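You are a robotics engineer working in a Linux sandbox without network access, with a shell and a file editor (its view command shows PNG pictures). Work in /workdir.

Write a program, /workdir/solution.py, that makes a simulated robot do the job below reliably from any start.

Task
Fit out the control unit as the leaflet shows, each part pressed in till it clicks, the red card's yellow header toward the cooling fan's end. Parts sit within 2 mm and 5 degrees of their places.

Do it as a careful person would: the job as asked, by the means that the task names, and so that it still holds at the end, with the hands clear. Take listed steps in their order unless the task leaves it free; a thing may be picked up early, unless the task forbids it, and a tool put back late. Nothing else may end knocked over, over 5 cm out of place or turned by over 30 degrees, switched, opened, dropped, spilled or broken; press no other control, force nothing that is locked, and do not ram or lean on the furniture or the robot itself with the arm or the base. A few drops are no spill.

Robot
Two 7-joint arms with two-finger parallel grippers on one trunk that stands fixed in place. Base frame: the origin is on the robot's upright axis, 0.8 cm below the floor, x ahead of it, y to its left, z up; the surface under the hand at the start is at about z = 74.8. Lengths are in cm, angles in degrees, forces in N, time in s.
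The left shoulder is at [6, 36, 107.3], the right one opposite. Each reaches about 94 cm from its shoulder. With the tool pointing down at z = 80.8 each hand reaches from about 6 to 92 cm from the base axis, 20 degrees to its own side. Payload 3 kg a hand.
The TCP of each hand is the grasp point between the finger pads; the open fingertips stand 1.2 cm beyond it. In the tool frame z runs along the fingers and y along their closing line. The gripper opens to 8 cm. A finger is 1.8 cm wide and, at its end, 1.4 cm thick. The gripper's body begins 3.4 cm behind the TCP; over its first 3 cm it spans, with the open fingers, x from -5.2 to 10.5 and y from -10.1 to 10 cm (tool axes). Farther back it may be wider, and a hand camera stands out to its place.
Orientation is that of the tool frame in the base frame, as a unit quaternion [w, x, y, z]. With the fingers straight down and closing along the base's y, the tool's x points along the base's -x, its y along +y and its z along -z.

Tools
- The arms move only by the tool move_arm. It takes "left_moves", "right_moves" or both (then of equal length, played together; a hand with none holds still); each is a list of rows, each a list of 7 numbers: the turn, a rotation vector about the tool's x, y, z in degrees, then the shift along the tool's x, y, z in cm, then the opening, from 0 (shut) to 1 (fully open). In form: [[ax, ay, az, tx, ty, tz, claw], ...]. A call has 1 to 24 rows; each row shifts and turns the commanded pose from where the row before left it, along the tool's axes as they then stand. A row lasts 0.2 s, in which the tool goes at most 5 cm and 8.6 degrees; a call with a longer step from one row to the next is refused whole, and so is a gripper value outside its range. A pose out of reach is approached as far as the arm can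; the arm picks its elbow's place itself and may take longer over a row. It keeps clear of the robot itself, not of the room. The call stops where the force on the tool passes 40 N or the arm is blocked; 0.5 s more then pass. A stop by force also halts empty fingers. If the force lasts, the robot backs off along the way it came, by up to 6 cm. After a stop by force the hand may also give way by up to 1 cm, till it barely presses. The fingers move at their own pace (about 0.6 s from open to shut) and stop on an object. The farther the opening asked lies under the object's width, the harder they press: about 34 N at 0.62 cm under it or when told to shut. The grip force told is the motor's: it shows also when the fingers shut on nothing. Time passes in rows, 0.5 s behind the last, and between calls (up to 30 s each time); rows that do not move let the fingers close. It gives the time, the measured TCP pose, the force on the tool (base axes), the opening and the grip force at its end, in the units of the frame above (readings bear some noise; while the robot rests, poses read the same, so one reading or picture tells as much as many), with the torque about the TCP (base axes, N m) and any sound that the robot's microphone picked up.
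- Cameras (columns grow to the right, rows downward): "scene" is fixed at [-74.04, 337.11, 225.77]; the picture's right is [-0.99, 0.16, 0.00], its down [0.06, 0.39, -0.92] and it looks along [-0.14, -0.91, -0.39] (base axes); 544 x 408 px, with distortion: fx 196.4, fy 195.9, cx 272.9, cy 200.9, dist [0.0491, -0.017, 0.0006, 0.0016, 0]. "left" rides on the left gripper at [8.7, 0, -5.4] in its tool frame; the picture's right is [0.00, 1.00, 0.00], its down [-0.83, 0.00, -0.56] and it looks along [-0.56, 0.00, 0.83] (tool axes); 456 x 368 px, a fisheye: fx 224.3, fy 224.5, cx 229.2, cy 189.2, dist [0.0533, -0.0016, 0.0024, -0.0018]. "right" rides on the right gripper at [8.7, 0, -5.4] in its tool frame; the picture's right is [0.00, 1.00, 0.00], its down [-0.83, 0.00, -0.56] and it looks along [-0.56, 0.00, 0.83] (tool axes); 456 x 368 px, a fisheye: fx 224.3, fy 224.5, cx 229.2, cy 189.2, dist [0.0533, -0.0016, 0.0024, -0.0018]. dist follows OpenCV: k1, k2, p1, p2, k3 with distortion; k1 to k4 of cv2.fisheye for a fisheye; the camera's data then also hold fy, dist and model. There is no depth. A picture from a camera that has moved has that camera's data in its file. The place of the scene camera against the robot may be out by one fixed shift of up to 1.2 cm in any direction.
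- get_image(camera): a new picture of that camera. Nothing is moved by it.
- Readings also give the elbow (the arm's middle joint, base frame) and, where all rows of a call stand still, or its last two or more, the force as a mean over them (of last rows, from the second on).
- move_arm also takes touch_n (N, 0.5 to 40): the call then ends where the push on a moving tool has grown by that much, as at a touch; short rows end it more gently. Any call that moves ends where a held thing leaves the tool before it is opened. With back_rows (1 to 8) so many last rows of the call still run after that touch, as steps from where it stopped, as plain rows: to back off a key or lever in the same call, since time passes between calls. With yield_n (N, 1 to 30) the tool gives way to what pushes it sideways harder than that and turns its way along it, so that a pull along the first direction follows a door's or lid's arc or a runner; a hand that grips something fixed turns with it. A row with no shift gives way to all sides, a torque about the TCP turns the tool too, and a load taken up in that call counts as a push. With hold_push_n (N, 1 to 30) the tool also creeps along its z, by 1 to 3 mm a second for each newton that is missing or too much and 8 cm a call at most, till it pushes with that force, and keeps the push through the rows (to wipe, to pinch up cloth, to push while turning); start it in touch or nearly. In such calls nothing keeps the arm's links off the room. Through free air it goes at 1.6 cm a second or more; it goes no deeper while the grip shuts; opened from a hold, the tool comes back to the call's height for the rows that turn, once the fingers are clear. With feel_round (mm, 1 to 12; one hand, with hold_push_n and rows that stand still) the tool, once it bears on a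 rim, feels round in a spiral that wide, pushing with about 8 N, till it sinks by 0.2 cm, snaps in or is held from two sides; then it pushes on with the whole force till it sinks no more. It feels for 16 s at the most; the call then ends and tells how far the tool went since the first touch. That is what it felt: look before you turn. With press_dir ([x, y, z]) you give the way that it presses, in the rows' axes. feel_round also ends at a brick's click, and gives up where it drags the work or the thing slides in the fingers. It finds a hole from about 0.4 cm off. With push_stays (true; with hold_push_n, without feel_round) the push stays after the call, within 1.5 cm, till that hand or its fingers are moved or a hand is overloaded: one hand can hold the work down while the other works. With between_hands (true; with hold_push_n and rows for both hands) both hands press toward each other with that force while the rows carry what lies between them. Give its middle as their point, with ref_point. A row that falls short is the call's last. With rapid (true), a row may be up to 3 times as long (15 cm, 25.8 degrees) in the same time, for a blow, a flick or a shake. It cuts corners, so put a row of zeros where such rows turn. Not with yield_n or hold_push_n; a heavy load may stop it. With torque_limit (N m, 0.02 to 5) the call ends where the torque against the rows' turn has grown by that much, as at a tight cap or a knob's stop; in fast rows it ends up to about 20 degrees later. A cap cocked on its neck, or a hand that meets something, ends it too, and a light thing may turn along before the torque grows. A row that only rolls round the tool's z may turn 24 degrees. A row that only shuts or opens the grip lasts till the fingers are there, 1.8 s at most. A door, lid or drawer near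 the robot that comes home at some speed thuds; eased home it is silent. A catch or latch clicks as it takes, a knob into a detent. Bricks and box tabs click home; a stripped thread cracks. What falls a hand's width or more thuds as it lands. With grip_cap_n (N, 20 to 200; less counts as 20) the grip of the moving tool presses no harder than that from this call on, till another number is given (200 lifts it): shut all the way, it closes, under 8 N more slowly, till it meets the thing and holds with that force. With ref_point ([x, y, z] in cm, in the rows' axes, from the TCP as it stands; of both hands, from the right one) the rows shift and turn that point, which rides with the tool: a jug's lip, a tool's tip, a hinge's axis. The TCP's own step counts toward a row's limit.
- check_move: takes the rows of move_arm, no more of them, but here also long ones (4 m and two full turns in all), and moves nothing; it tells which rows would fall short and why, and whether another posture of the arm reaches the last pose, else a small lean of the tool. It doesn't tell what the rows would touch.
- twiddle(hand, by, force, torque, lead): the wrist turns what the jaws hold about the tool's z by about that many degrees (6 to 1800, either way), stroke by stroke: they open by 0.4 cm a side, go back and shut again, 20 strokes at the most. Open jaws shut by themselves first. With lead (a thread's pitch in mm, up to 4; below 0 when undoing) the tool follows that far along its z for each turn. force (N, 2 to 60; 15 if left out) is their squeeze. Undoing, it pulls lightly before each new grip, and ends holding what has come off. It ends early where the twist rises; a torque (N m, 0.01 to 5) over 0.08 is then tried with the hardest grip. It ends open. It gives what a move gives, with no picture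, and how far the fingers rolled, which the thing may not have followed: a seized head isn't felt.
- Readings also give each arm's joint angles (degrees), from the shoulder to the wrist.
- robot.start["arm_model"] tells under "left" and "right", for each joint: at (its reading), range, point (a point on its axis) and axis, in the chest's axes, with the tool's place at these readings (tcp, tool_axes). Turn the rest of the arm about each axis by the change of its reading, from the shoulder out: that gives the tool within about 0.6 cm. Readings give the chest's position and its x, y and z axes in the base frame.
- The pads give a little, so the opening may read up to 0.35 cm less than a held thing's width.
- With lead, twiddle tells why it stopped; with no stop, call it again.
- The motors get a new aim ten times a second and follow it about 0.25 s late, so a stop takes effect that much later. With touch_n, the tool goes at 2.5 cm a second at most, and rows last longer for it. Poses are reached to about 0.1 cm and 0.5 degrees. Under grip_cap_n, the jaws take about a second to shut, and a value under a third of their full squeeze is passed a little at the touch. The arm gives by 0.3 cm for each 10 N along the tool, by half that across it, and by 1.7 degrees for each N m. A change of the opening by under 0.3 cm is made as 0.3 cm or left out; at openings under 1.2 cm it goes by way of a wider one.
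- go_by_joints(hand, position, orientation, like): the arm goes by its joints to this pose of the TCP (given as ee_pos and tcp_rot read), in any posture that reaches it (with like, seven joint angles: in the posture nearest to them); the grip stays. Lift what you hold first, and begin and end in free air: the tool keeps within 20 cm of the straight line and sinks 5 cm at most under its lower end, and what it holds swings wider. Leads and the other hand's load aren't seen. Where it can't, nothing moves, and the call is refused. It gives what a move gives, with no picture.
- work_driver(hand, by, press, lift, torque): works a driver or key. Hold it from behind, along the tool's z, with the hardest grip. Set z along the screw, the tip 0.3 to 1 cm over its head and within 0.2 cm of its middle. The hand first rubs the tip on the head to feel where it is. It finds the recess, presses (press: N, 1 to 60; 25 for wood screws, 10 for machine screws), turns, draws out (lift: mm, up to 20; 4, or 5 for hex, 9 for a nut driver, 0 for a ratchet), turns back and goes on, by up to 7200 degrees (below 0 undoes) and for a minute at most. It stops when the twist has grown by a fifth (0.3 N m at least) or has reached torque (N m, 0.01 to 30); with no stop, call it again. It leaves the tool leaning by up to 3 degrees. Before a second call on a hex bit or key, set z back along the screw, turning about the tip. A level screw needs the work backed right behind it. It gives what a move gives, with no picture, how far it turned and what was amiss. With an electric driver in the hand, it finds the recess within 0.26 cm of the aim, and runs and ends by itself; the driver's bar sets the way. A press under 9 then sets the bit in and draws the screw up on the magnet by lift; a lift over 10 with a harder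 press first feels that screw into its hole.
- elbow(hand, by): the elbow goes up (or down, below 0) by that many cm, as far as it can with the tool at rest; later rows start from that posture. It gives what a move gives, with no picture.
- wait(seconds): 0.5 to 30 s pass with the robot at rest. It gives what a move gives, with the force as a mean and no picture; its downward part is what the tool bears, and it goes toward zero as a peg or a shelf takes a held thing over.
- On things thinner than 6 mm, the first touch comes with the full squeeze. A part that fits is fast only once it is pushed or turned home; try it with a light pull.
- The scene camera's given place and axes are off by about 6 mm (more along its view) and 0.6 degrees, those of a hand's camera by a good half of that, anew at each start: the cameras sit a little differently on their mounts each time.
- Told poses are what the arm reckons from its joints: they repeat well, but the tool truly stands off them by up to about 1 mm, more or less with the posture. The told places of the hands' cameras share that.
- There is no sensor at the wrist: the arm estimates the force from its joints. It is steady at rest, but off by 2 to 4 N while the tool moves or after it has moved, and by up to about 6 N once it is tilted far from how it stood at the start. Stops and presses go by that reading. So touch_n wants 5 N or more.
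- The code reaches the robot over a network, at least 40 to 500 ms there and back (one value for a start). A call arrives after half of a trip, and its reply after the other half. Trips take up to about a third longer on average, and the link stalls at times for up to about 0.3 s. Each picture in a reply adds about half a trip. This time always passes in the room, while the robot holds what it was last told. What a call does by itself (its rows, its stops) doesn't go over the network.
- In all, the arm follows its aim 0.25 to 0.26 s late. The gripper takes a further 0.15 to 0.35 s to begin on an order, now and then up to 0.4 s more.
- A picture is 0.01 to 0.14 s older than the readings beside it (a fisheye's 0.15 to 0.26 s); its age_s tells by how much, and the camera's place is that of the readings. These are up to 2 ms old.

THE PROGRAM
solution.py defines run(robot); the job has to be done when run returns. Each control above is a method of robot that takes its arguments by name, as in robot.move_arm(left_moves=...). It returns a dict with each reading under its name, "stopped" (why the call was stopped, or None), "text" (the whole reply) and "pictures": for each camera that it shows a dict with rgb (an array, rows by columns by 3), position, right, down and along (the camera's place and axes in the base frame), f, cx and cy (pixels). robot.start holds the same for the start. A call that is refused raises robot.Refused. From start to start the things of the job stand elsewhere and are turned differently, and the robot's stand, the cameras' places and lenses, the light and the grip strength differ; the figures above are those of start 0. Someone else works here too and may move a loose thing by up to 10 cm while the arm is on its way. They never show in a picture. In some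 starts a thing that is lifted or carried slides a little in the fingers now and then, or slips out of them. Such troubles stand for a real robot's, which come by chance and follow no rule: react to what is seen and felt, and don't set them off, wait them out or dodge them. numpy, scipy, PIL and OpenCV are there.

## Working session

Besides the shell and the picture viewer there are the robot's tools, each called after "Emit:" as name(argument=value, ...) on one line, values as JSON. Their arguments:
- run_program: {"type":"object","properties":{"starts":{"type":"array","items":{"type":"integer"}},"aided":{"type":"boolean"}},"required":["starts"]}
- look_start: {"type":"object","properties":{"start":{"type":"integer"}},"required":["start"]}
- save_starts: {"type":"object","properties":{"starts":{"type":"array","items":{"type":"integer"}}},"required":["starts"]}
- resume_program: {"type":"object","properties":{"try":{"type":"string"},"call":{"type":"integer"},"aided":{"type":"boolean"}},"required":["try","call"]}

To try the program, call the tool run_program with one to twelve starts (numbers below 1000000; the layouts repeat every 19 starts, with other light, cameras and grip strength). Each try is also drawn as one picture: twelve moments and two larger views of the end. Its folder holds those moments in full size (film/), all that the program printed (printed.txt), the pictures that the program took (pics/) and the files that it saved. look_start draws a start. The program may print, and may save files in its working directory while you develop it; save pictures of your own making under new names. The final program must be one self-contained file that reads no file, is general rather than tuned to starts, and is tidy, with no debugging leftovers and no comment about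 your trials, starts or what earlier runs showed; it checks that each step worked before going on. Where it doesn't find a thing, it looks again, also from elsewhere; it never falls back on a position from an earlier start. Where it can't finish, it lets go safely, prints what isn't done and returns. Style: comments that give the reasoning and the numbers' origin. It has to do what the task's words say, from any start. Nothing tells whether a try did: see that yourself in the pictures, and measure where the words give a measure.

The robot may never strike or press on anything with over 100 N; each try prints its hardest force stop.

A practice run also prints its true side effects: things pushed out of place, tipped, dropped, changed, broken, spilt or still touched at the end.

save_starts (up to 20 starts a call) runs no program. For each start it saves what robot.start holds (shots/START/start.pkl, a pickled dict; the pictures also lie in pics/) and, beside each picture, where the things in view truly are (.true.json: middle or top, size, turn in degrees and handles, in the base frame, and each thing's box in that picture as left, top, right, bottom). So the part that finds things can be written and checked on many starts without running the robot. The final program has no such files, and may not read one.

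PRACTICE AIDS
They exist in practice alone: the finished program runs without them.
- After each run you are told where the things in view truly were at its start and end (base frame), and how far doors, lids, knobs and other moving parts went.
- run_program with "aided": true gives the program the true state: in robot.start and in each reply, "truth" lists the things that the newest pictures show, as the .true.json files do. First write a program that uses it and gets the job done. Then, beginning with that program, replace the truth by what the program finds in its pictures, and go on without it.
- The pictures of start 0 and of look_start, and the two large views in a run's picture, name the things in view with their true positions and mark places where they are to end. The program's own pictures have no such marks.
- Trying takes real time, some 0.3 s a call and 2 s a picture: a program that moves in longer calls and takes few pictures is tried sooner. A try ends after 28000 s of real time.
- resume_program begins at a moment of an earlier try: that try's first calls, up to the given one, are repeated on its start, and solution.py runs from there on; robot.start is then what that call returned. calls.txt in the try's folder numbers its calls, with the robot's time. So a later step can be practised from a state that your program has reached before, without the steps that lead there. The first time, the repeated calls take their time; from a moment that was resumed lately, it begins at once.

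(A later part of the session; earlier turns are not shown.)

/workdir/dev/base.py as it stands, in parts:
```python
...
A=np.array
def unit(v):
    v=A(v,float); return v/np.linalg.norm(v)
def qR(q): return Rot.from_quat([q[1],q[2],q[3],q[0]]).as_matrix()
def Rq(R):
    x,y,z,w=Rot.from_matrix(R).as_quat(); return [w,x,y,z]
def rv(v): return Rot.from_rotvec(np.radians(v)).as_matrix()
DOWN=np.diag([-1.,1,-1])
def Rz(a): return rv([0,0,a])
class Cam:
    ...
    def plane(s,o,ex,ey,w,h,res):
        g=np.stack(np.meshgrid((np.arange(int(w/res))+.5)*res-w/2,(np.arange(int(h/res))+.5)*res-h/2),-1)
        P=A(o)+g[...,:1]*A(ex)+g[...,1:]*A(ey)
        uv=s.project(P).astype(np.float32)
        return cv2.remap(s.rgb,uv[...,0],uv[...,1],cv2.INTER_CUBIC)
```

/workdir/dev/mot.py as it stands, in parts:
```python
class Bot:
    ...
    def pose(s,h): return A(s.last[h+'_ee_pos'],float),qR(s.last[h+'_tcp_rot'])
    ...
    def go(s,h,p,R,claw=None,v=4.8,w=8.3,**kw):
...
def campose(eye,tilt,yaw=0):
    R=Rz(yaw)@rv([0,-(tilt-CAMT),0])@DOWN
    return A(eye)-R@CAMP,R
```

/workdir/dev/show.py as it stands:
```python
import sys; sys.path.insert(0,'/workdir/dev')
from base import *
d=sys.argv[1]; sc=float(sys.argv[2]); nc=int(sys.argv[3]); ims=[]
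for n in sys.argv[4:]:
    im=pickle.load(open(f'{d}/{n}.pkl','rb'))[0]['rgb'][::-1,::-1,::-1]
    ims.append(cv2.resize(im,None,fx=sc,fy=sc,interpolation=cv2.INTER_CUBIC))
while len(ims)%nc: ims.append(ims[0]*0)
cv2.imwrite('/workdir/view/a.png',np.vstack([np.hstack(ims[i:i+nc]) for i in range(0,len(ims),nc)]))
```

View /workdir/view/a.png

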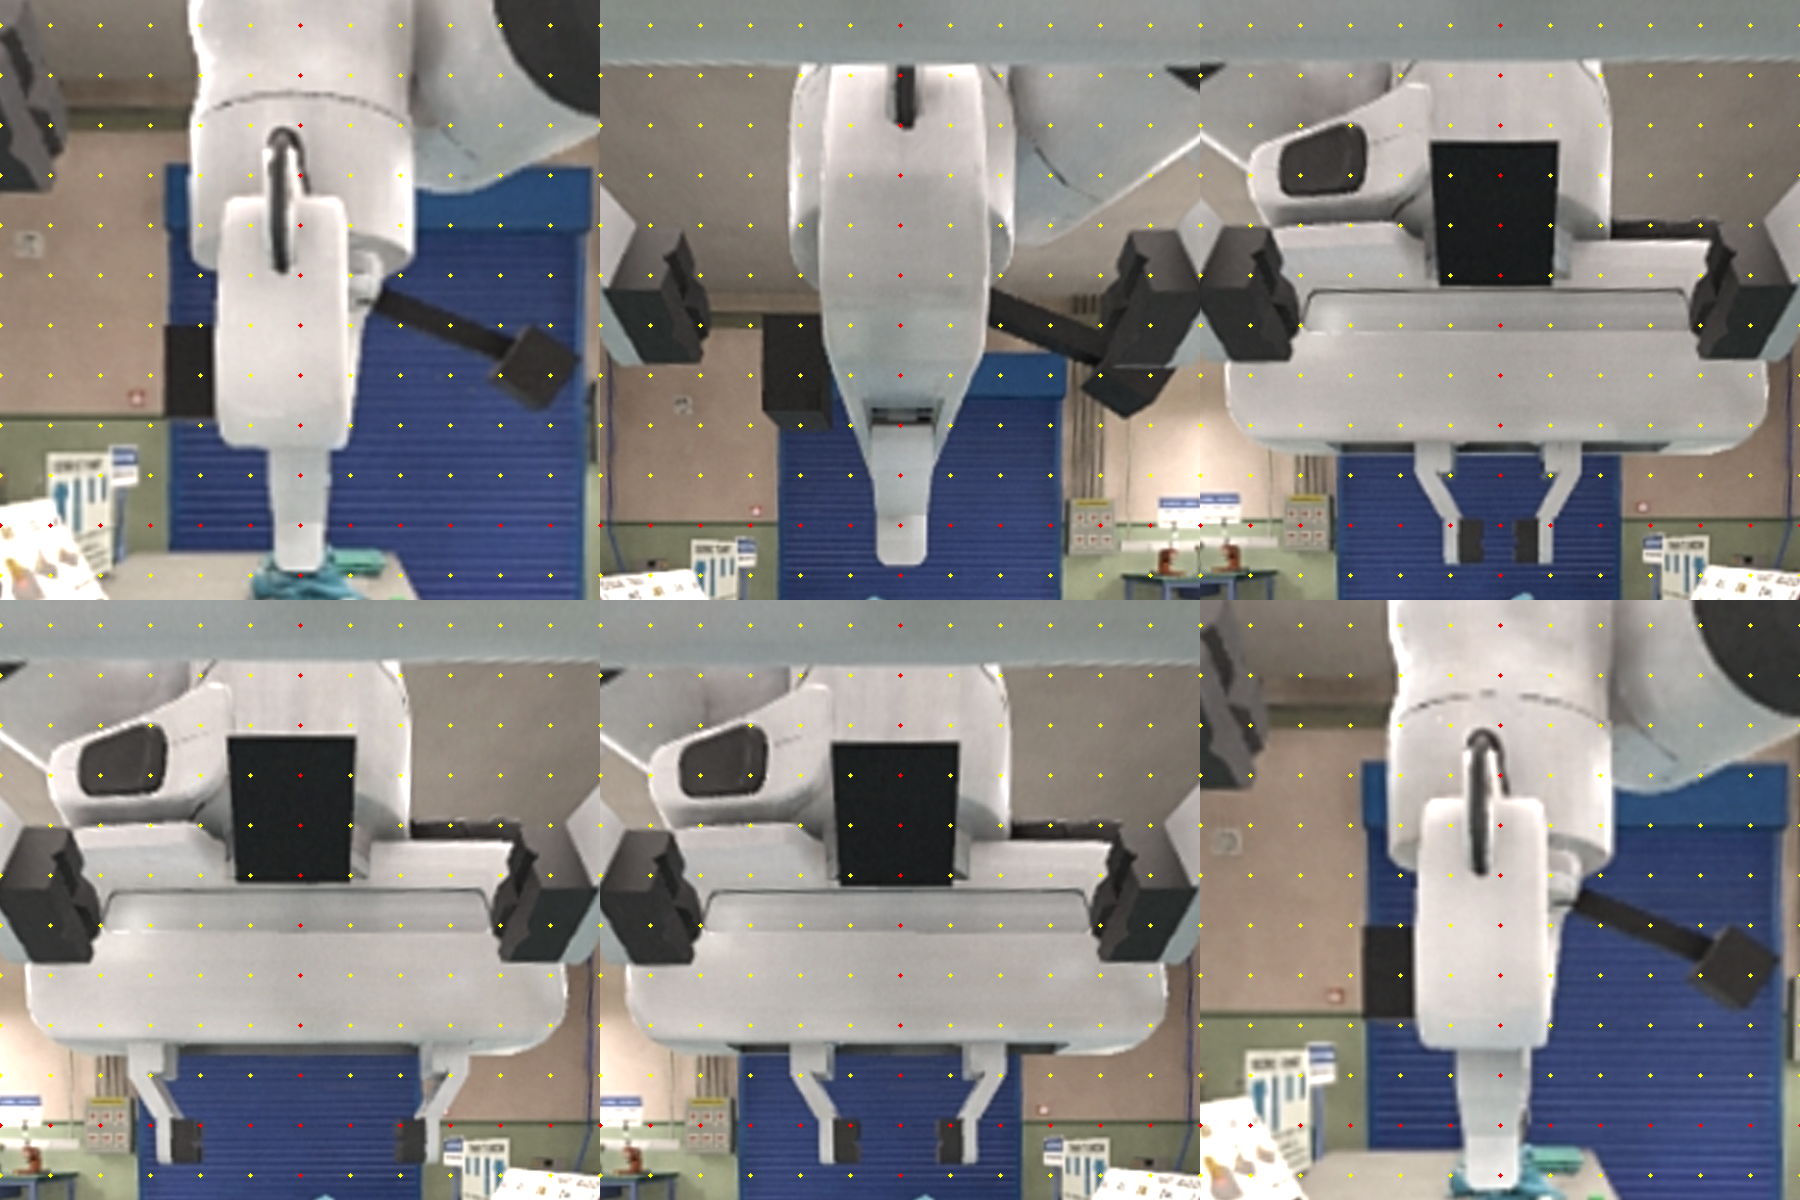

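View /workdir/runs/004_start0/film.png

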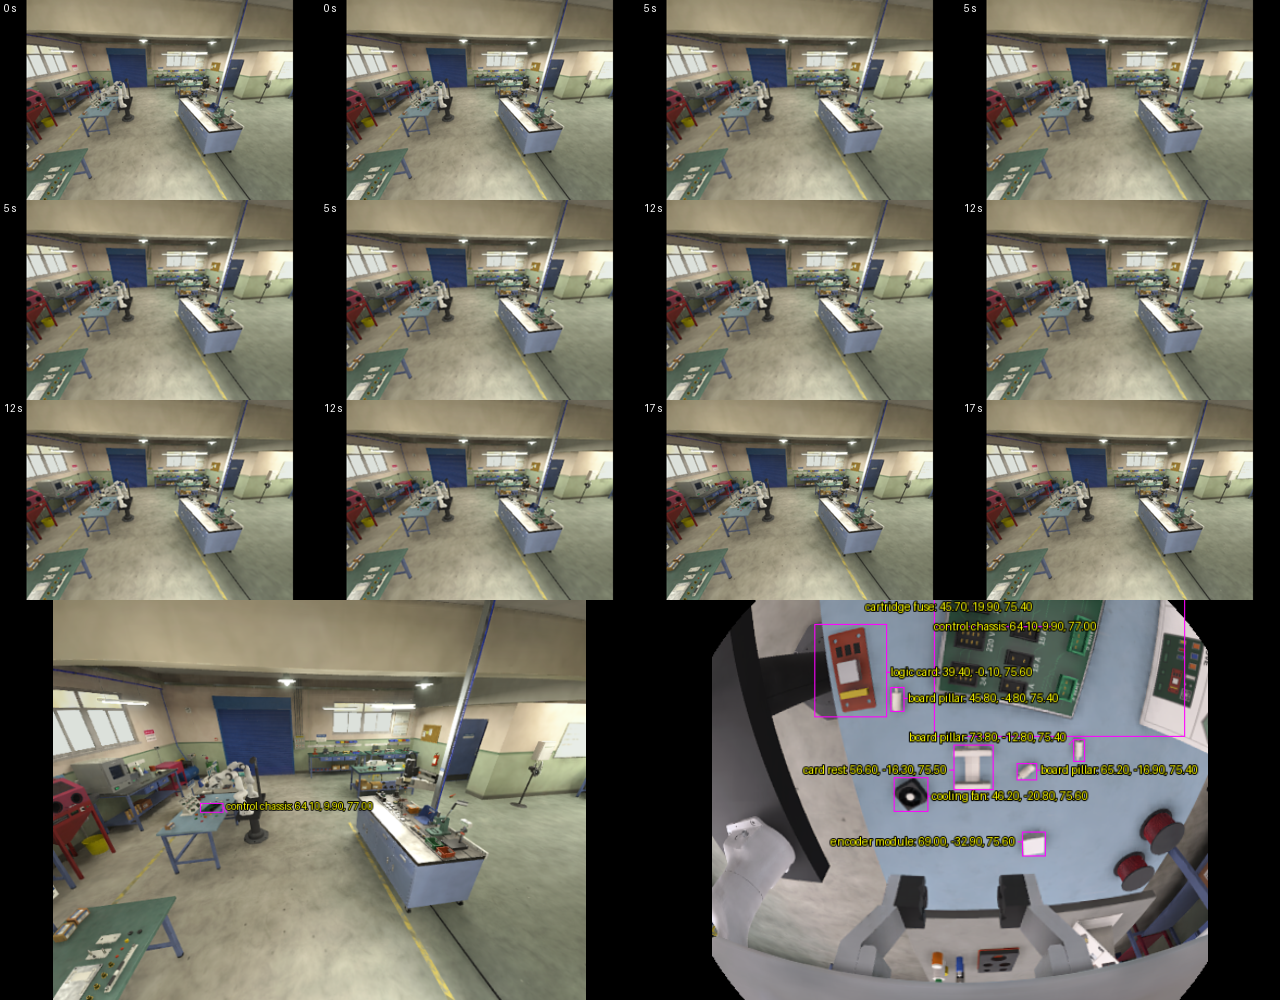

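```bash
cd /workdir
cat > dev/kin.py <<'E'
def skew(v):
    v=np.asarray(v,float); z=np.zeros(v.shape[:-1])
    return np.stack([z,-v[...,2],v[...,1],v[...,2],z,-v[...,0],-v[...,1],v[...,0],z],-1).reshape(v.shape[:-1]+(3,3))
class Kin:
    def __init__(s,start,h):
        m=start['arm_model'][h]; C=A(start['chest axes'],float).T; c=A(start['chest position'],float)
        s.q0=A(m['at'],float); s.lo,s.hi=A(m['range'],float).T
        s.pt=A(m['point'])@C.T+c; s.ax=A([unit(a) for a in m['axis']])@C.T
        s.p0=C@A(m['tcp'])+c; u,_,vt=np.linalg.svd(C@A(m['tool_axes']).T); s.R0=u@vt
        s.K=skew(s.ax); s.K2=s.K@s.K
    def fk(s,q):
        q=np.radians(np.atleast_2d(q)-s.q0); n=len(q)
        R=np.broadcast_to(np.eye(3),(n,3,3)); t=np.zeros((n,3)); P=[];W=[]
        for j in range(7):
            P.append(R@s.pt[j]+t); W.append(R@s.ax[j])
            R=R@(np.eye(3)+np.sin(q[:,j])[:,None,None]*s.K[j]+(1-np.cos(q[:,j]))[:,None,None]*s.K2[j])
            t=P[-1]-R@s.pt[j]
        return R@s.p0+t,R@s.R0,np.stack(P,1),np.stack(W,1)
    def ik(s,p,R,q,rest=None,iters=60,margin=3):
        q=A(np.broadcast_to(q,(len(p),7)),float)
        for it in range(iters):
            p1,R1,P,W=s.fk(q)
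            e=np.concatenate([(p-p1)/30,Rot.from_matrix(R@R1.transpose(0,2,1)).as_rotvec()],1)
            J=np.concatenate([np.cross(W,p1[:,None]-P)/30,W],2).transpose(0,2,1)
            Ji=J.transpose(0,2,1)@np.linalg.inv(J@J.transpose(0,2,1)+(2e-3)*np.eye(6))
            g=np.zeros_like(q)
            if rest is not None and it<iters-10:
                g=np.radians(0.15*(rest-q)+0.6*(np.clip(q,s.lo+25,s.hi-25)-q))
            dq=g+(Ji@(e-(J@g[...,None])[...,0])[...,None])[...,0]
            dq*=np.minimum(1,0.5/(np.abs(dq).max(1,keepdims=True)+1e-9))
            q=np.clip(q+np.degrees(dq),s.lo+margin,s.hi-margin)
        return q,np.linalg.norm(e,axis=1)*30
E
cat > dev/t.py <<'E'
exec(open('dev/base.py').read()); exec(open('dev/kin.py').read())
np.set_printoptions(precision=2,suppress=True,linewidth=150)
st=pickle.load(open('shots/0/start.pkl','rb'))
K={h:Kin(st,h) for h in('left','right')}
for n in ('g0','g2','g5'):
    p,r=pickle.load(open(f'runs/004_start0/{n}.pkl','rb'))
    for h in K:
        P,R,_,_=K[h].fk(r[h+'_joint angles']); print(h,P[0]-r[h+'_ee_pos'],Rot.from_matrix(R[0].T@qR(r[h+'_tcp_rot'])).as_rotvec(degrees=True))
rest=A([0,0,0,120,0,60,0.])
for h,sg in(('left',1),('right',-1)):
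    yaws=np.arange(-180,180,30)
    R=A([Rz(y)@DOWN for y in yaws]); p=np.tile([55,0,78.],(len(R),1))
    q0=np.tile(rest,(len(R),1))
    t=time.time(); q,e=K[h].ik(p,R,q0,q0); print(h,time.time()-t)
    print(np.c_[yaws,q,e])
    for tilt in(45,60,90):
      for yaw in (-90,0,90,180):
        R=rv([-sg*tilt,0,0])@Rz(sg*yaw)@DOWN
        q,e=K[h].ik(np.tile([48,0,95.],(3,1)),np.tile(R,(3,1,1)),rest+A([[0]*6+[x] for x in(-150,-45,60)]),rest)
        i=e.argmin(); print(tilt,yaw,R[:,0],q[i],e[i].round(2))
E
python3 dev/t.py
```

```text
left [ 0.05 -0.04  0.03] [ 0.07  0.   -0.09]
right [ 0.03 -0.    0.03] [0.02 0.03 0.  ]
left [0.02 0.04 0.01] [0.15 0.01 0.05]
right [0.01 0.03 0.  ] [0.02 0.03 0.1 ]
left [-0.   -0.01 -0.02] [ 0.01 -0.04 -0.02]
right [-0.02 -0.06 -0.04] [-0.05  0.05 -0.1 ]
left 0.014992713928222656
[[-180.     97.83   77.08  -71.15  106.96   82.55   68.42  116.     30.65]
 [-150.      8.17   41.52   27.88  111.37  -32.64   35.07  -92.56    0.  ]
 [-120.     12.54   40.04   23.37  111.82  -27.45   33.61  -65.76    0.  ]
 [ -90.     17.41   38.77   18.45  112.25  -21.75   32.34  -39.38    0.  ]
 [ -60.     22.7    37.76   13.21  112.61  -15.61   31.32  -13.37    0.  ]
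 [ -30.     28.32   37.07    7.72  112.87   -9.14   30.63   12.37    0.  ]
 [   0.     34.11   36.74    2.1   113.     -2.49   30.3    37.95    0.  ]
 [  30.     39.93   36.79   -3.52  112.99    4.17   30.34   63.5     0.  ]
 [  60.     45.62   37.2    -9.04  112.83   10.7    30.75   89.17    0.  ]
 [  90.     60.15   40.06  -23.47  111.84   27.57   33.62  108.26    0.  ]
 [ 120.     84.06   54.01  -50.14  108.75   57.91   47.14  116.      3.12]
 [ 150.     96.95   74.73  -69.46  107.     80.46   66.34  116.     15.13]]
45 -90 [-0.    0.71 -0.71] [  13.8     7.22   22.14  134.94   76.35   33.72 -119.81] 0.0
45 0 [-1.  0.  0.] [ 15.49   7.14  20.41 134.94  76.53  33.92 -29.88] 0.0
45 90 [-0.   -0.71  0.71] [ 17.06   7.06  18.8  134.93  76.69  34.09  60.07] 0.0
45 180 [ 1. -0.  0.] [   8.55    7.51   27.52  134.99   75.75   33.09 -206.  ] 1.87
60 -90 [-0.    0.5  -0.87] [  13.9     8.83   17.09  135.77   93.83   46.23 -137.98] 0.0
60 0 [-1.  0.  0.] [ 13.49   8.85  17.51 135.78  93.8   46.17 -48.  ] 0.0
60 90 [-0.   -0.5   0.87] [ 13.07   8.86  17.96 135.78  93.77  46.11  42.01] 0.0
60 180 [ 1. -0.  0.] [ 10.92   8.99  20.16 135.78  93.67  45.79 116.  ] 8.34
90 -90 [-0.  0. -1.] [   6.55   19.5    15.33  136.3   107.4    76.95 -158.11] 0.0
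90 0 [-1.  0.  0.] [  3.22  19.86  18.73 136.24 106.84  75.96 -68.39] 0.0
90 90 [-0. -0.  1.] [ -0.19  20.31  22.22 136.19 106.24  74.89  21.35] 0.0
90 180 [ 1. -0.  0.] [ -6.6   21.43  28.78 136.04 105.03  72.71 110.83] 0.0
right 0.014223575592041016
[[-180.      4.34   43.13   31.95  110.9   -37.29   36.66 -119.75    0.  ]
 [-150.     96.96   74.75  -69.47  106.97   80.46   66.36  116.     15.16]
 [-120.     84.11   54.06  -50.19  108.71   57.96   47.2   116.      3.13]
 [ -90.     60.17   40.08  -23.49  111.79   27.58   33.66  108.3     0.  ]
 [ -60.     45.63   37.22   -9.03  112.78   10.69   30.79   89.22    0.  ]
 [ -30.     39.95   36.81   -3.52  112.94    4.17   30.37   63.55    0.  ]
 [   0.     34.14   36.77    2.1   112.96   -2.5    30.33   37.99    0.  ]
 [  30.     28.35   37.09    7.72  112.83   -9.14   30.66   12.41    0.  ]
 [  60.     22.73   37.77   13.2   112.57  -15.6    31.35  -13.33    0.  ]
 [  90.     17.44   38.78   18.45  112.22  -21.74   32.36  -39.35    0.  ]
 [ 120.     12.57   40.05   23.36  111.8   -27.44   33.63  -65.74    0.  ]
 [ 150.      8.2    41.53   27.87  111.35  -32.63   35.09  -92.53    0.  ]]
45 -90 [-0.   -0.71 -0.71] [  13.76    7.23   22.2   134.94   76.36   33.7  -119.78] 0.0
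45 0 [-1.  0.  0.] [ 15.49   7.15  20.44 134.92  76.53  33.89 -29.84] 0.0
45 90 [-0.    0.71  0.71] [ 17.07   7.09  18.82 134.91  76.69  34.07  60.1 ] 0.0
45 180 [1. 0. 0.] [   8.58    7.53   27.52  134.98   75.76   33.07 -206.  ] 1.86
60 -90 [-0.   -0.5  -0.87] [  13.93    8.84   17.09  135.76   93.85   46.21 -137.97] 0.0
60 0 [-1.  0.  0.] [ 13.51   8.86  17.52 135.76  93.82  46.15 -47.97] 0.0
60 90 [-0.    0.5   0.87] [ 13.07   8.88  17.98 135.76  93.79  46.08  42.02] 0.0
60 180 [1. 0. 0.] [ 10.89   9.01  20.21 135.78  93.7   45.77 116.  ] 8.34
90 -90 [-0. -0. -1.] [   6.58   19.51   15.34  136.31  107.43   76.94 -158.11] 0.0
90 0 [-1.  0.  0.] [  3.26  19.86  18.72 136.24 106.87  75.95 -68.38] 0.0
90 90 [-0.  0.  1.] [ -0.2   20.32  22.25 136.17 106.26  74.87  21.35] 0.0
90 180 [1. 0. 0.] [ -6.62  21.45  28.83 136.04 105.05  72.69 110.82] 0.0
```

```bash
cd /workdir; cat > dev/e1.py <<'E'
np.set_printoptions(precision=2,suppress=True,linewidth=150)
REST=A([0,0,0,120,0,60,0.])
def run(robot):
    b=Bot(robot); K={h:Kin(robot.start,h) for h in('left','right')}
    def jump(h,p,R):
        q,e=K[h].ik(np.tile(p,(3,1)),np.tile(R,(3,1,1)),REST+A([[0]*6+[x] for x in(-150,-45,60)]),REST)
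        i=e.argmin(); t=time.time(); t0=b.last['time']
        if e[i]>.1: print('no ik',p); return False
        try: b.last=robot.go_by_joints(hand=h,position=[float(x) for x in p],orientation=[float(x) for x in Rq(R)],like=[float(x) for x in q[i]])
        except robot.Refused as ex: print('refused',ex); return False
        P,Q=b.pose(h)
        print(h,'jump dt %.1f/%.1f'%(time.time()-t,b.last['time']-t0),P-p,Rot.from_matrix(R.T@Q).as_rotvec(degrees=True),A(b.last[h+'_joint angles'])-q[i],b.last['stopped'])
        return True
    def pic(h,n):
        c=b.pic(h,n); P,Q=b.pose(h); print('   cam in tool',Q.T@(c.p-P),(Q.T@c.R[:,2]).round(4))
    jump('right',A([45,-40,100.]),DOWN)
    for h,sg in(('left',1),('right',-1)):
        k=0
        for (x,y,z,tilt,yaw) in [(58,10,100,20,0),(56,18,92,20,0),(56,2,92,20,0),(64,2,92,15,0),(64,18,92,15,0),(62,10+sg*14,96,30,-90*sg),(62,10,94,15,-90*sg),(62,10-sg*10,96,25,80*sg),(68,10+sg*6,98,20,-150*sg)]:
            if jump(h,*campose([x,y,z],tilt,yaw)):
                pic(h,f'{h}{k}')
                if k==0:
                    b.last=robot.wait(seconds=1); print(b.pose(h)[0]); pic(h,f'{h}w')
            k+=1
        jump(h,A([45,40*sg,100.]),DOWN)
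    print(b.last['text'])
    C=A([45,0,92.])
    RL=rv([-45,0,0])@Rz(-90)@DOWN; RR=rv([45,0,0])@Rz(90)@DOWN
    jump('left',C,RL); b.go('left',C,RL,claw=.2)
    jump('right',C-RR[:,2]*8,RR); b.go('right',C-RR[:,2]*8,RR,claw=.2)
    for d in (4,3,2.6,2.3,2.0):
        b.go('right',C-RR[:,2]*d,RR,v=.5); print(b.last['right_ft_force'],b.last['left_ft_force'])
    pic('left','h0'); pic('right','h1')
    print(b.last['text'])
E
cat dev/base.py dev/kin.py dev/mot.py dev/e1.py > solution.py
```

```text
(no output)
```

Emit:
run_program(starts=[0])

```text
start 0: the program ran to its end; ended at 79 s after 46 calls; force stops 0; side effects: none; picture: runs/005_start0/film.png
truly, at the start (base frame, cm): control chassis middle [64.1, 9.9, 77.0], turned 80.0 degrees; plug-in relay middle [62.1, 43.4, 75.9], turned 145.0 degrees; plug-in relay middle [43.1, 30.1, 75.9], turned -9.0 degrees; plug-in relay middle [78.7, 33.2, 75.9], turned 25.0 degrees; cartridge fuse middle [58.2, 33.8, 75.4], turned -115.0 degrees; cartridge fuse middle [62.2, 56.1, 75.4], turned 70.0 degrees; cartridge fuse middle [45.7, 19.9, 75.4], turned 153.0 degrees; three-way terminal block middle [67.8, 33.1, 75.6], turned 45.0 degrees; five-way terminal block middle [46.3, 42.1, 75.6], turned -135.0 degrees; two-way terminal block middle [69.1, 39.6, 75.6], turned -149.0 degrees; four-way terminal block middle [73.9, 46.5, 75.6], turned -107.0 degrees; encoder module middle [69.0, -32.9, 75.6], turned 10.0 degrees; cooling fan middle [46.2, -20.8, 75.6], turned 120.0 degrees; board pillar middle [48.2, 48.2, 75.4], turned 45.0 degrees; board pillar middle [65.2, -16.9, 75.4], turned -136.0 degrees; board pillar middle [73.8, -12.8, 75.4], turned -83.0 degrees
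truly, at the end (base frame, cm): control chassis middle [64.1, 9.9, 77.0], turned 80.0 degrees; plug-in relay middle [62.1, 43.4, 75.9], turned 145.0 degrees; plug-in relay middle [43.1, 30.1, 75.9], turned -9.0 degrees; plug-in relay middle [78.7, 33.2, 75.9], turned 25.0 degrees; cartridge fuse middle [58.2, 33.8, 75.4], turned -115.0 degrees; cartridge fuse middle [62.2, 56.1, 75.4], turned 70.0 degrees; cartridge fuse middle [45.7, 19.9, 75.4], turned 153.0 degrees; three-way terminal block middle [67.8, 33.1, 75.6], turned 45.0 degrees; five-way terminal block middle [46.3, 42.1, 75.6], turned -135.0 degrees; two-way terminal block middle [69.1, 39.6, 75.6], turned -149.0 degrees; four-way terminal block middle [73.9, 46.5, 75.6], turned -107.0 degrees; encoder module middle [69.0, -32.9, 75.6], turned 10.0 degrees; cooling fan middle [46.2, -20.8, 75.6], turned 120.0 degrees; board pillar middle [65.2, -16.9, 75.4], turned -136.0 degrees; board pillar middle [73.8, -12.8, 75.4], turned -83.0 degrees; board pillar middle [45.8, -4.8, 75.4], turned 84.0 degrees
97]
left_tcp_rot: [0.001, 0.002, 1.0, 0.0]
left_ft_force: [0.3, 1.6, -1.1]
left_torque: [-0.06, 0.02, 0.02]
left_opening: 7.99
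left_grasp_force: 0.2
left_joint angles: [-2.9, -21.6, -2.9, 152.8, -1.5, 48.8, -4.8]
left_elbow: [2.02, 36.2, 139.71]
right_ee_pos: [44.99, -40.04, 99.98]
right_tcp_rot: [-0.001, 0.002, 1.0, 0.001]
right_ft_force: [2.3, 0.9, -0.7]
right_torque: [-0.13, 0.19, -0.03]
right_opening: 7.99
right_grasp_force: 0.0
right_joint angles: [-3.5, -21.5, -2.5, 152.6, -1.1, 49.0, -4.9]
right_elbow: [1.99, -36.11, 139.71]
chest position: [-0.01, -0.02, 107.3]
chest axes: [[1.0, -0.0002, 0.0], [0.0002, 1.0, 0.0], [0.0, 0.0, 1.0]]
left jump dt 2.4/3.8 [0.   0.03 0.  ] [ 0.06 -0.08  0.15] [ 3.32 -0.18 -3.38  0.04  0.37  0.55 -0.26] None
left go [45.  0. 92.] err [ 0.01 -0.01 -0.01] [ 0.06 -0.08  0.15] dt 1.1 []
right jump dt 2.2/3.6 [-0.02  0.03  0.01] [-0.   -0.08 -0.  ] [ 1.87 -0.04 -1.83  0.04  0.04 -0.08 -0.1 ] None
right go [45.   -5.66 97.66] err [ 0.   -0.05  0.02] [-0.   -0.08 -0.  ] dt 1.2 []
right go [45.   -2.83 94.83] err [ 0.03 -0.06 -0.07] [ 0.06 -0.08  0.15] dt 1.7 []
[0.3, -0.4, -1.0] [-0.9, 0.4, 0.1]
right go [45.   -2.12 94.12] err [-0.02  0.    0.07] [-0.04  0.39  0.11] dt 0.8 []
[2.0, 0.0, -1.2] [-0.8, 0.5, 0.0]
right go [45.   -1.84 93.84] err [ 0.06  0.03 -0.06] [-0.35 -0.15 -0.21] dt 0.9 []
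[0.7, -0.7, -0.7] [-1.0, 0.5, 0.1]
right go [45.   -1.63 93.63] err [-0.04  0.02  0.05] [ 0.52 -0.   -0.22] dt 0.6 []
[1.7, -0.3, -0.6] [-1.0, 0.3, 0.1]
right go [45.   -1.41 93.41] err [ 0.01 -0.09  0.07] [-0.07 -0.15  0.03] dt 0.7 []
[0.5, -2.9, 0.9] [-0.3, 2.2, -2.0]
pic h0 dt 1.2
   cam in tool [ 8.59  0.11 -5.34] [-0.56 -0.    0.83]
pic h1 dt 1.0
   cam in tool [ 8.67 -0.05 -5.37] [-0.56 -0.    0.83]
time: 77.7
left_ee_pos: [45.02, 0.04, 91.92]
left_tcp_rot: [0.271, 0.653, 0.653, -0.271]
left_ft_force: [-0.3, 2.2, -2.0]
left_torque: [0.12, -0.03, -0.06]
left_opening: 1.58
left_grasp_force: 0.0
left_joint angles: [19.8, 8.0, 18.6, 138.3, 84.9, 31.8, -127.5]
left_elbow: [16.5, 29.4, 137.49]
right_ee_pos: [45.01, -1.5, 93.48]
right_tcp_rot: [0.271, -0.653, 0.653, 0.272]
right_ft_force: [0.5, -2.9, 0.9]
right_torque: [0.13, 0.05, 0.33]
right_opening: 1.58
right_grasp_force: 0.0
right_joint angles: [23.0, 4.3, 13.5, 140.4, 82.8, 34.2, -125.4]
right_elbow: [14.79, -30.19, 138.2]
right joints allow a turn about the tool's z of: [240.0, -80.0]
chest position: [-0.0, -0.02, 107.3]
chest axes: [[1.0, 0.0, 0.0], [0.0, 1.0, 0.0], [0.0, 0.0, 1.0]]
```

```bash
cd /workdir; head -70 runs/005_start0/printed.txt | grep -v '^pic' | cut -c1-150;  python3 dev/show.py runs/005_start0 2 2 h0 h1
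```

```text
right jump dt 1.4/2.5 [0.04 0.03 0.04] [-0.23  0.23 -0.23] [ 0.2   0.24 -0.11 -0.3   0.1   0.37 -0.31] None
left jump dt 1.5/2.4 [-0.02 -0.07 -0.04] [ 0.13 -0.11 -0.1 ] [-1.1  -0.02  1.37  0.22 -0.74 -0.33  0.59] None
   cam in tool [ 8.62  0.18 -5.32] [-0.56 -0.    0.83]
[65.06 10.02 92.61]
   cam in tool [ 8.6   0.1  -5.32] [-0.56 -0.    0.83]
left jump dt 1.0/1.7 [ 0.04  0.06 -0.08] [0.23 0.01 0.03] [-1.08  0.07  1.08 -0.01 -0.59 -0.13  0.32] None
   cam in tool [ 8.64  0.04 -5.35] [-0.56  0.    0.83]
left jump dt 1.2/1.9 [ 0.01 -0.05 -0.01] [-0.01  0.01  0.11] [-0.16  0.12  0.25 -0.09 -0.15  0.07  0.15] None
   cam in tool [ 8.64  0.09 -5.29] [-0.56 -0.    0.83]
left jump dt 1.1/2.4 [-0.02 -0.02  0.03] [-0.23 -0.02 -0.04] [-0.44  0.23  1.02 -0.43 -1.11  0.22  0.35] None
   cam in tool [ 8.6   0.11 -5.32] [-0.56 -0.    0.83]
left jump dt 1.2/2.2 [0.02 0.01 0.05] [-0.11 -0.02 -0.02] [-0.13  0.05  0.22 -0.15 -0.36  0.08  0.23] None
   cam in tool [ 8.65  0.1  -5.3 ] [-0.56 -0.    0.83]
left jump dt 1.8/3.1 [0.04 0.02 0.03] [-0.08 -0.11 -0.08] [-1.47  0.14  1.56 -0.04 -0.79  0.02  0.66] None
   cam in tool [ 8.6   0.09 -5.3 ] [-0.56  0.    0.83]
left jump dt 1.0/2.1 [ 0.   -0.02  0.03] [ 0.11  0.05 -0.15] [-0.58  0.11  0.73 -0.18 -0.45  0.34  0.34] None
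   cam in tool [ 8.62  0.12 -5.31] [-0.56  0.    0.83]
left jump dt 2.3/4.4 [-0.   -0.05 -0.01] [-0.24  0.14  0.07] [ 0.43  0.11 -0.41 -0.22  0.49  0.32 -0.39] None
   cam in tool [ 8.61  0.12 -5.34] [-0.56 -0.    0.83]
left jump dt 3.5/5.9 [ 0.    0.03 -0.02] [-0.08 -0.11 -0.16] [-0.27  0.04  0.3   0.   -0.19 -0.03  0.21] None
   cam in tool [ 8.61  0.11 -5.34] [-0.56  0.    0.83]
left jump dt 2.0/3.5 [-0.03  0.   -0.03] [ 0.   -0.11  0.  ] [-0.28 -0.08  0.32  0.13  0.22 -0.12 -0.05] None
right jump dt 3.3/4.7 [-0.    0.02  0.01] [ 0.13  0.01 -0.1 ] [-0.83  0.13  1.86 -0.08 -1.68  0.09  0.54] None
   cam in tool [ 8.69 -0.08 -5.3 ] [-0.56 -0.    0.83]
[65.1  10.01 92.62]
   cam in tool [ 8.7  -0.08 -5.32] [-0.56 -0.    0.83]
no ik [63.1  18.   84.63]
right jump dt 1.3/2.5 [ 0.03 -0.05 -0.01] [ 0.13  0.01 -0.1 ] [-0.64  0.08  0.91 -0.08 -0.89  0.04  0.41] None
   cam in tool [ 8.65 -0.02 -5.35] [-0.56 -0.    0.83]
no ik [70.43  2.   84.03]
no ik [70.43 18.   84.03]
right jump dt 1.8/3.1 [0.01 0.01 0.04] [-0.15  0.13 -0.25] [-0.72  0.24  0.92 -0.21 -0.75  0.41  0.15] None
   cam in tool [ 8.67 -0.08 -5.35] [-0.56 -0.    0.83]
no ik [62.   16.43 86.03]
right jump dt 2.9/4.9 [ 0.02 -0.04  0.05] [0.06 0.29 0.07] [-1.78 -0.42  2.31  0.26 -1.75 -0.45  0.8 ] None
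   cam in tool [ 8.68 -0.08 -5.32] [-0.56  0.    0.83]
right jump dt 3.6/5.9 [ 0.02 -0.04 -0.04] [-0.13 -0.05  0.02] [ 0.    0.07  0.05 -0.09 -0.01  0.07  0.02] None
   cam in tool [ 8.67 -0.08 -5.36] [-0.56  0.    0.83]
right jump dt 2.0/3.3 [-0.01 -0.04 -0.02] [-0.11  0.11  0.23] [-0.9   0.14  0.79 -0.1   0.5   0.07 -0.31] None
time: 60.7
left_ee_pos: [44.99, 39.97, 99.97]
left_tcp_rot: [0.001, 0.002, 1.0, 0.0]
left_ft_force: [0.3, 1.6, -1.1]
left_torque: [-0.06, 0.02, 0.02]
left_opening: 7.99
left_grasp_force: 0.2
left_joint angles: [-2.9, -21.6, -2.9, 152.8, -1.5, 48.8, -4.8]
left_elbow: [2.02, 36.2, 139.71]
right_ee_pos: [44.99, -40.04, 99.98]
right_tcp_rot: [-0.001, 0.002, 1.0, 0.001]
right_ft_force: [2.3, 0.9, -0.7]
right_torque: [-0.13, 0.19, -0.03]
right_opening: 7.99
right_grasp_force: 0.0
```

View /workdir/view/a.png

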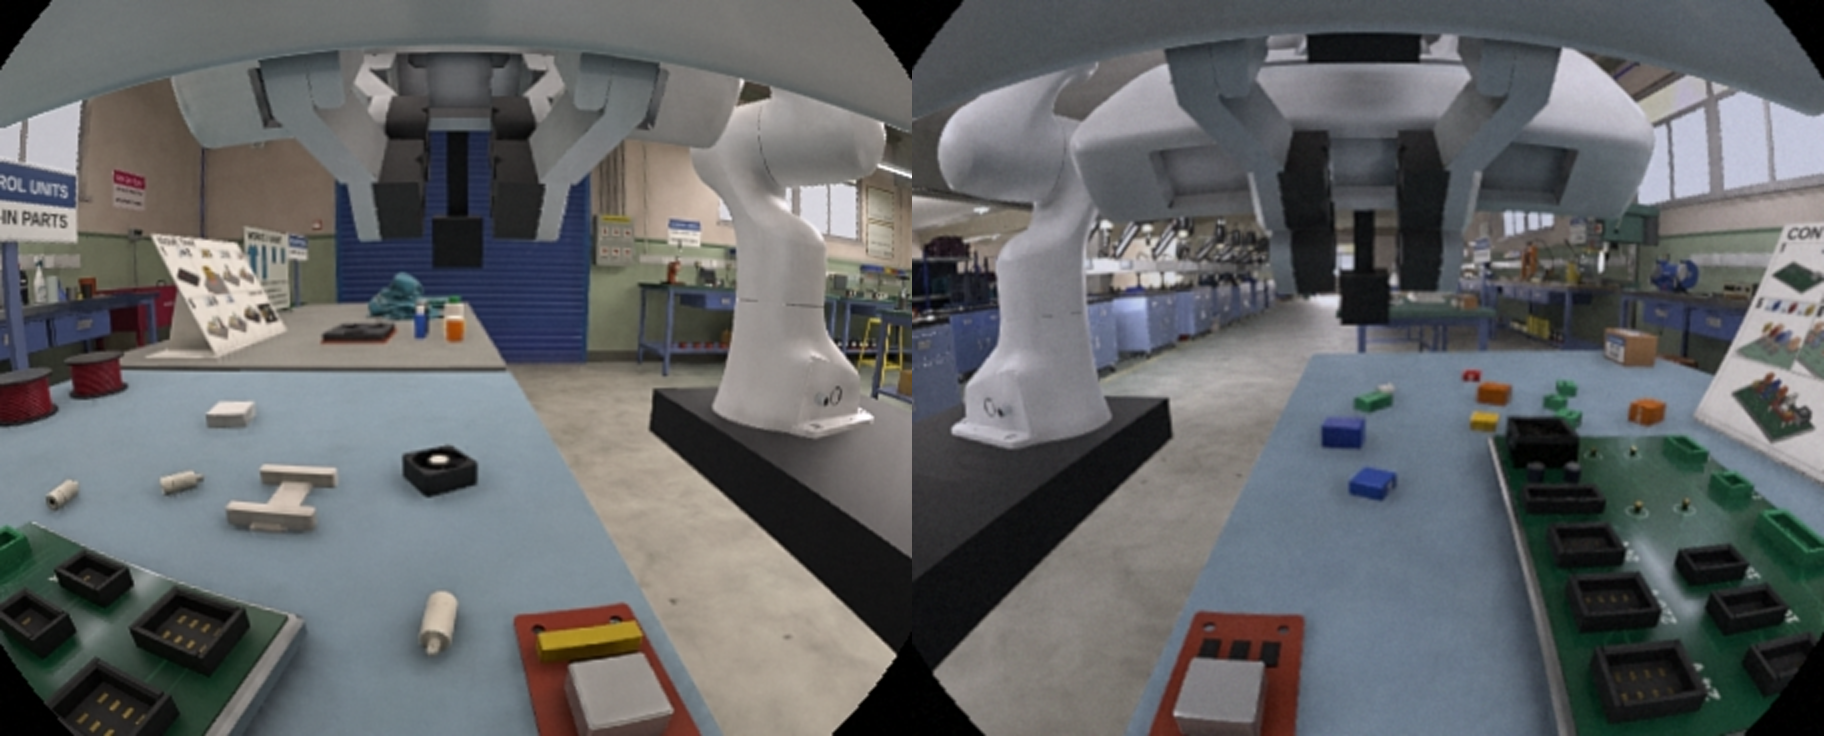

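```bash
cd /workdir; cat > dev/t.py <<'E'
exec(open('dev/base.py').read())
s=32.2/30; yaw=80-180
ex=Rz(yaw)[:,0]; ey=Rz(yaw)[:,1]
names=['left0','left5','left7','right0','right5','right8']
ims=[]
for n in names:
    c=Cam(pickle.load(open(f'runs/005_start0/{n}.pkl','rb'))[0])
    ims.append(c.plane([64.1,9.9,76.2],-ex*s,ey*s,32,21,.04))
cv2.imwrite('view/a.png',np.vstack([np.hstack(ims[i:i+2]) for i in (0,2,4)])[...,::-1])
E
python3 dev/t.py
```

```text
(no output)
```

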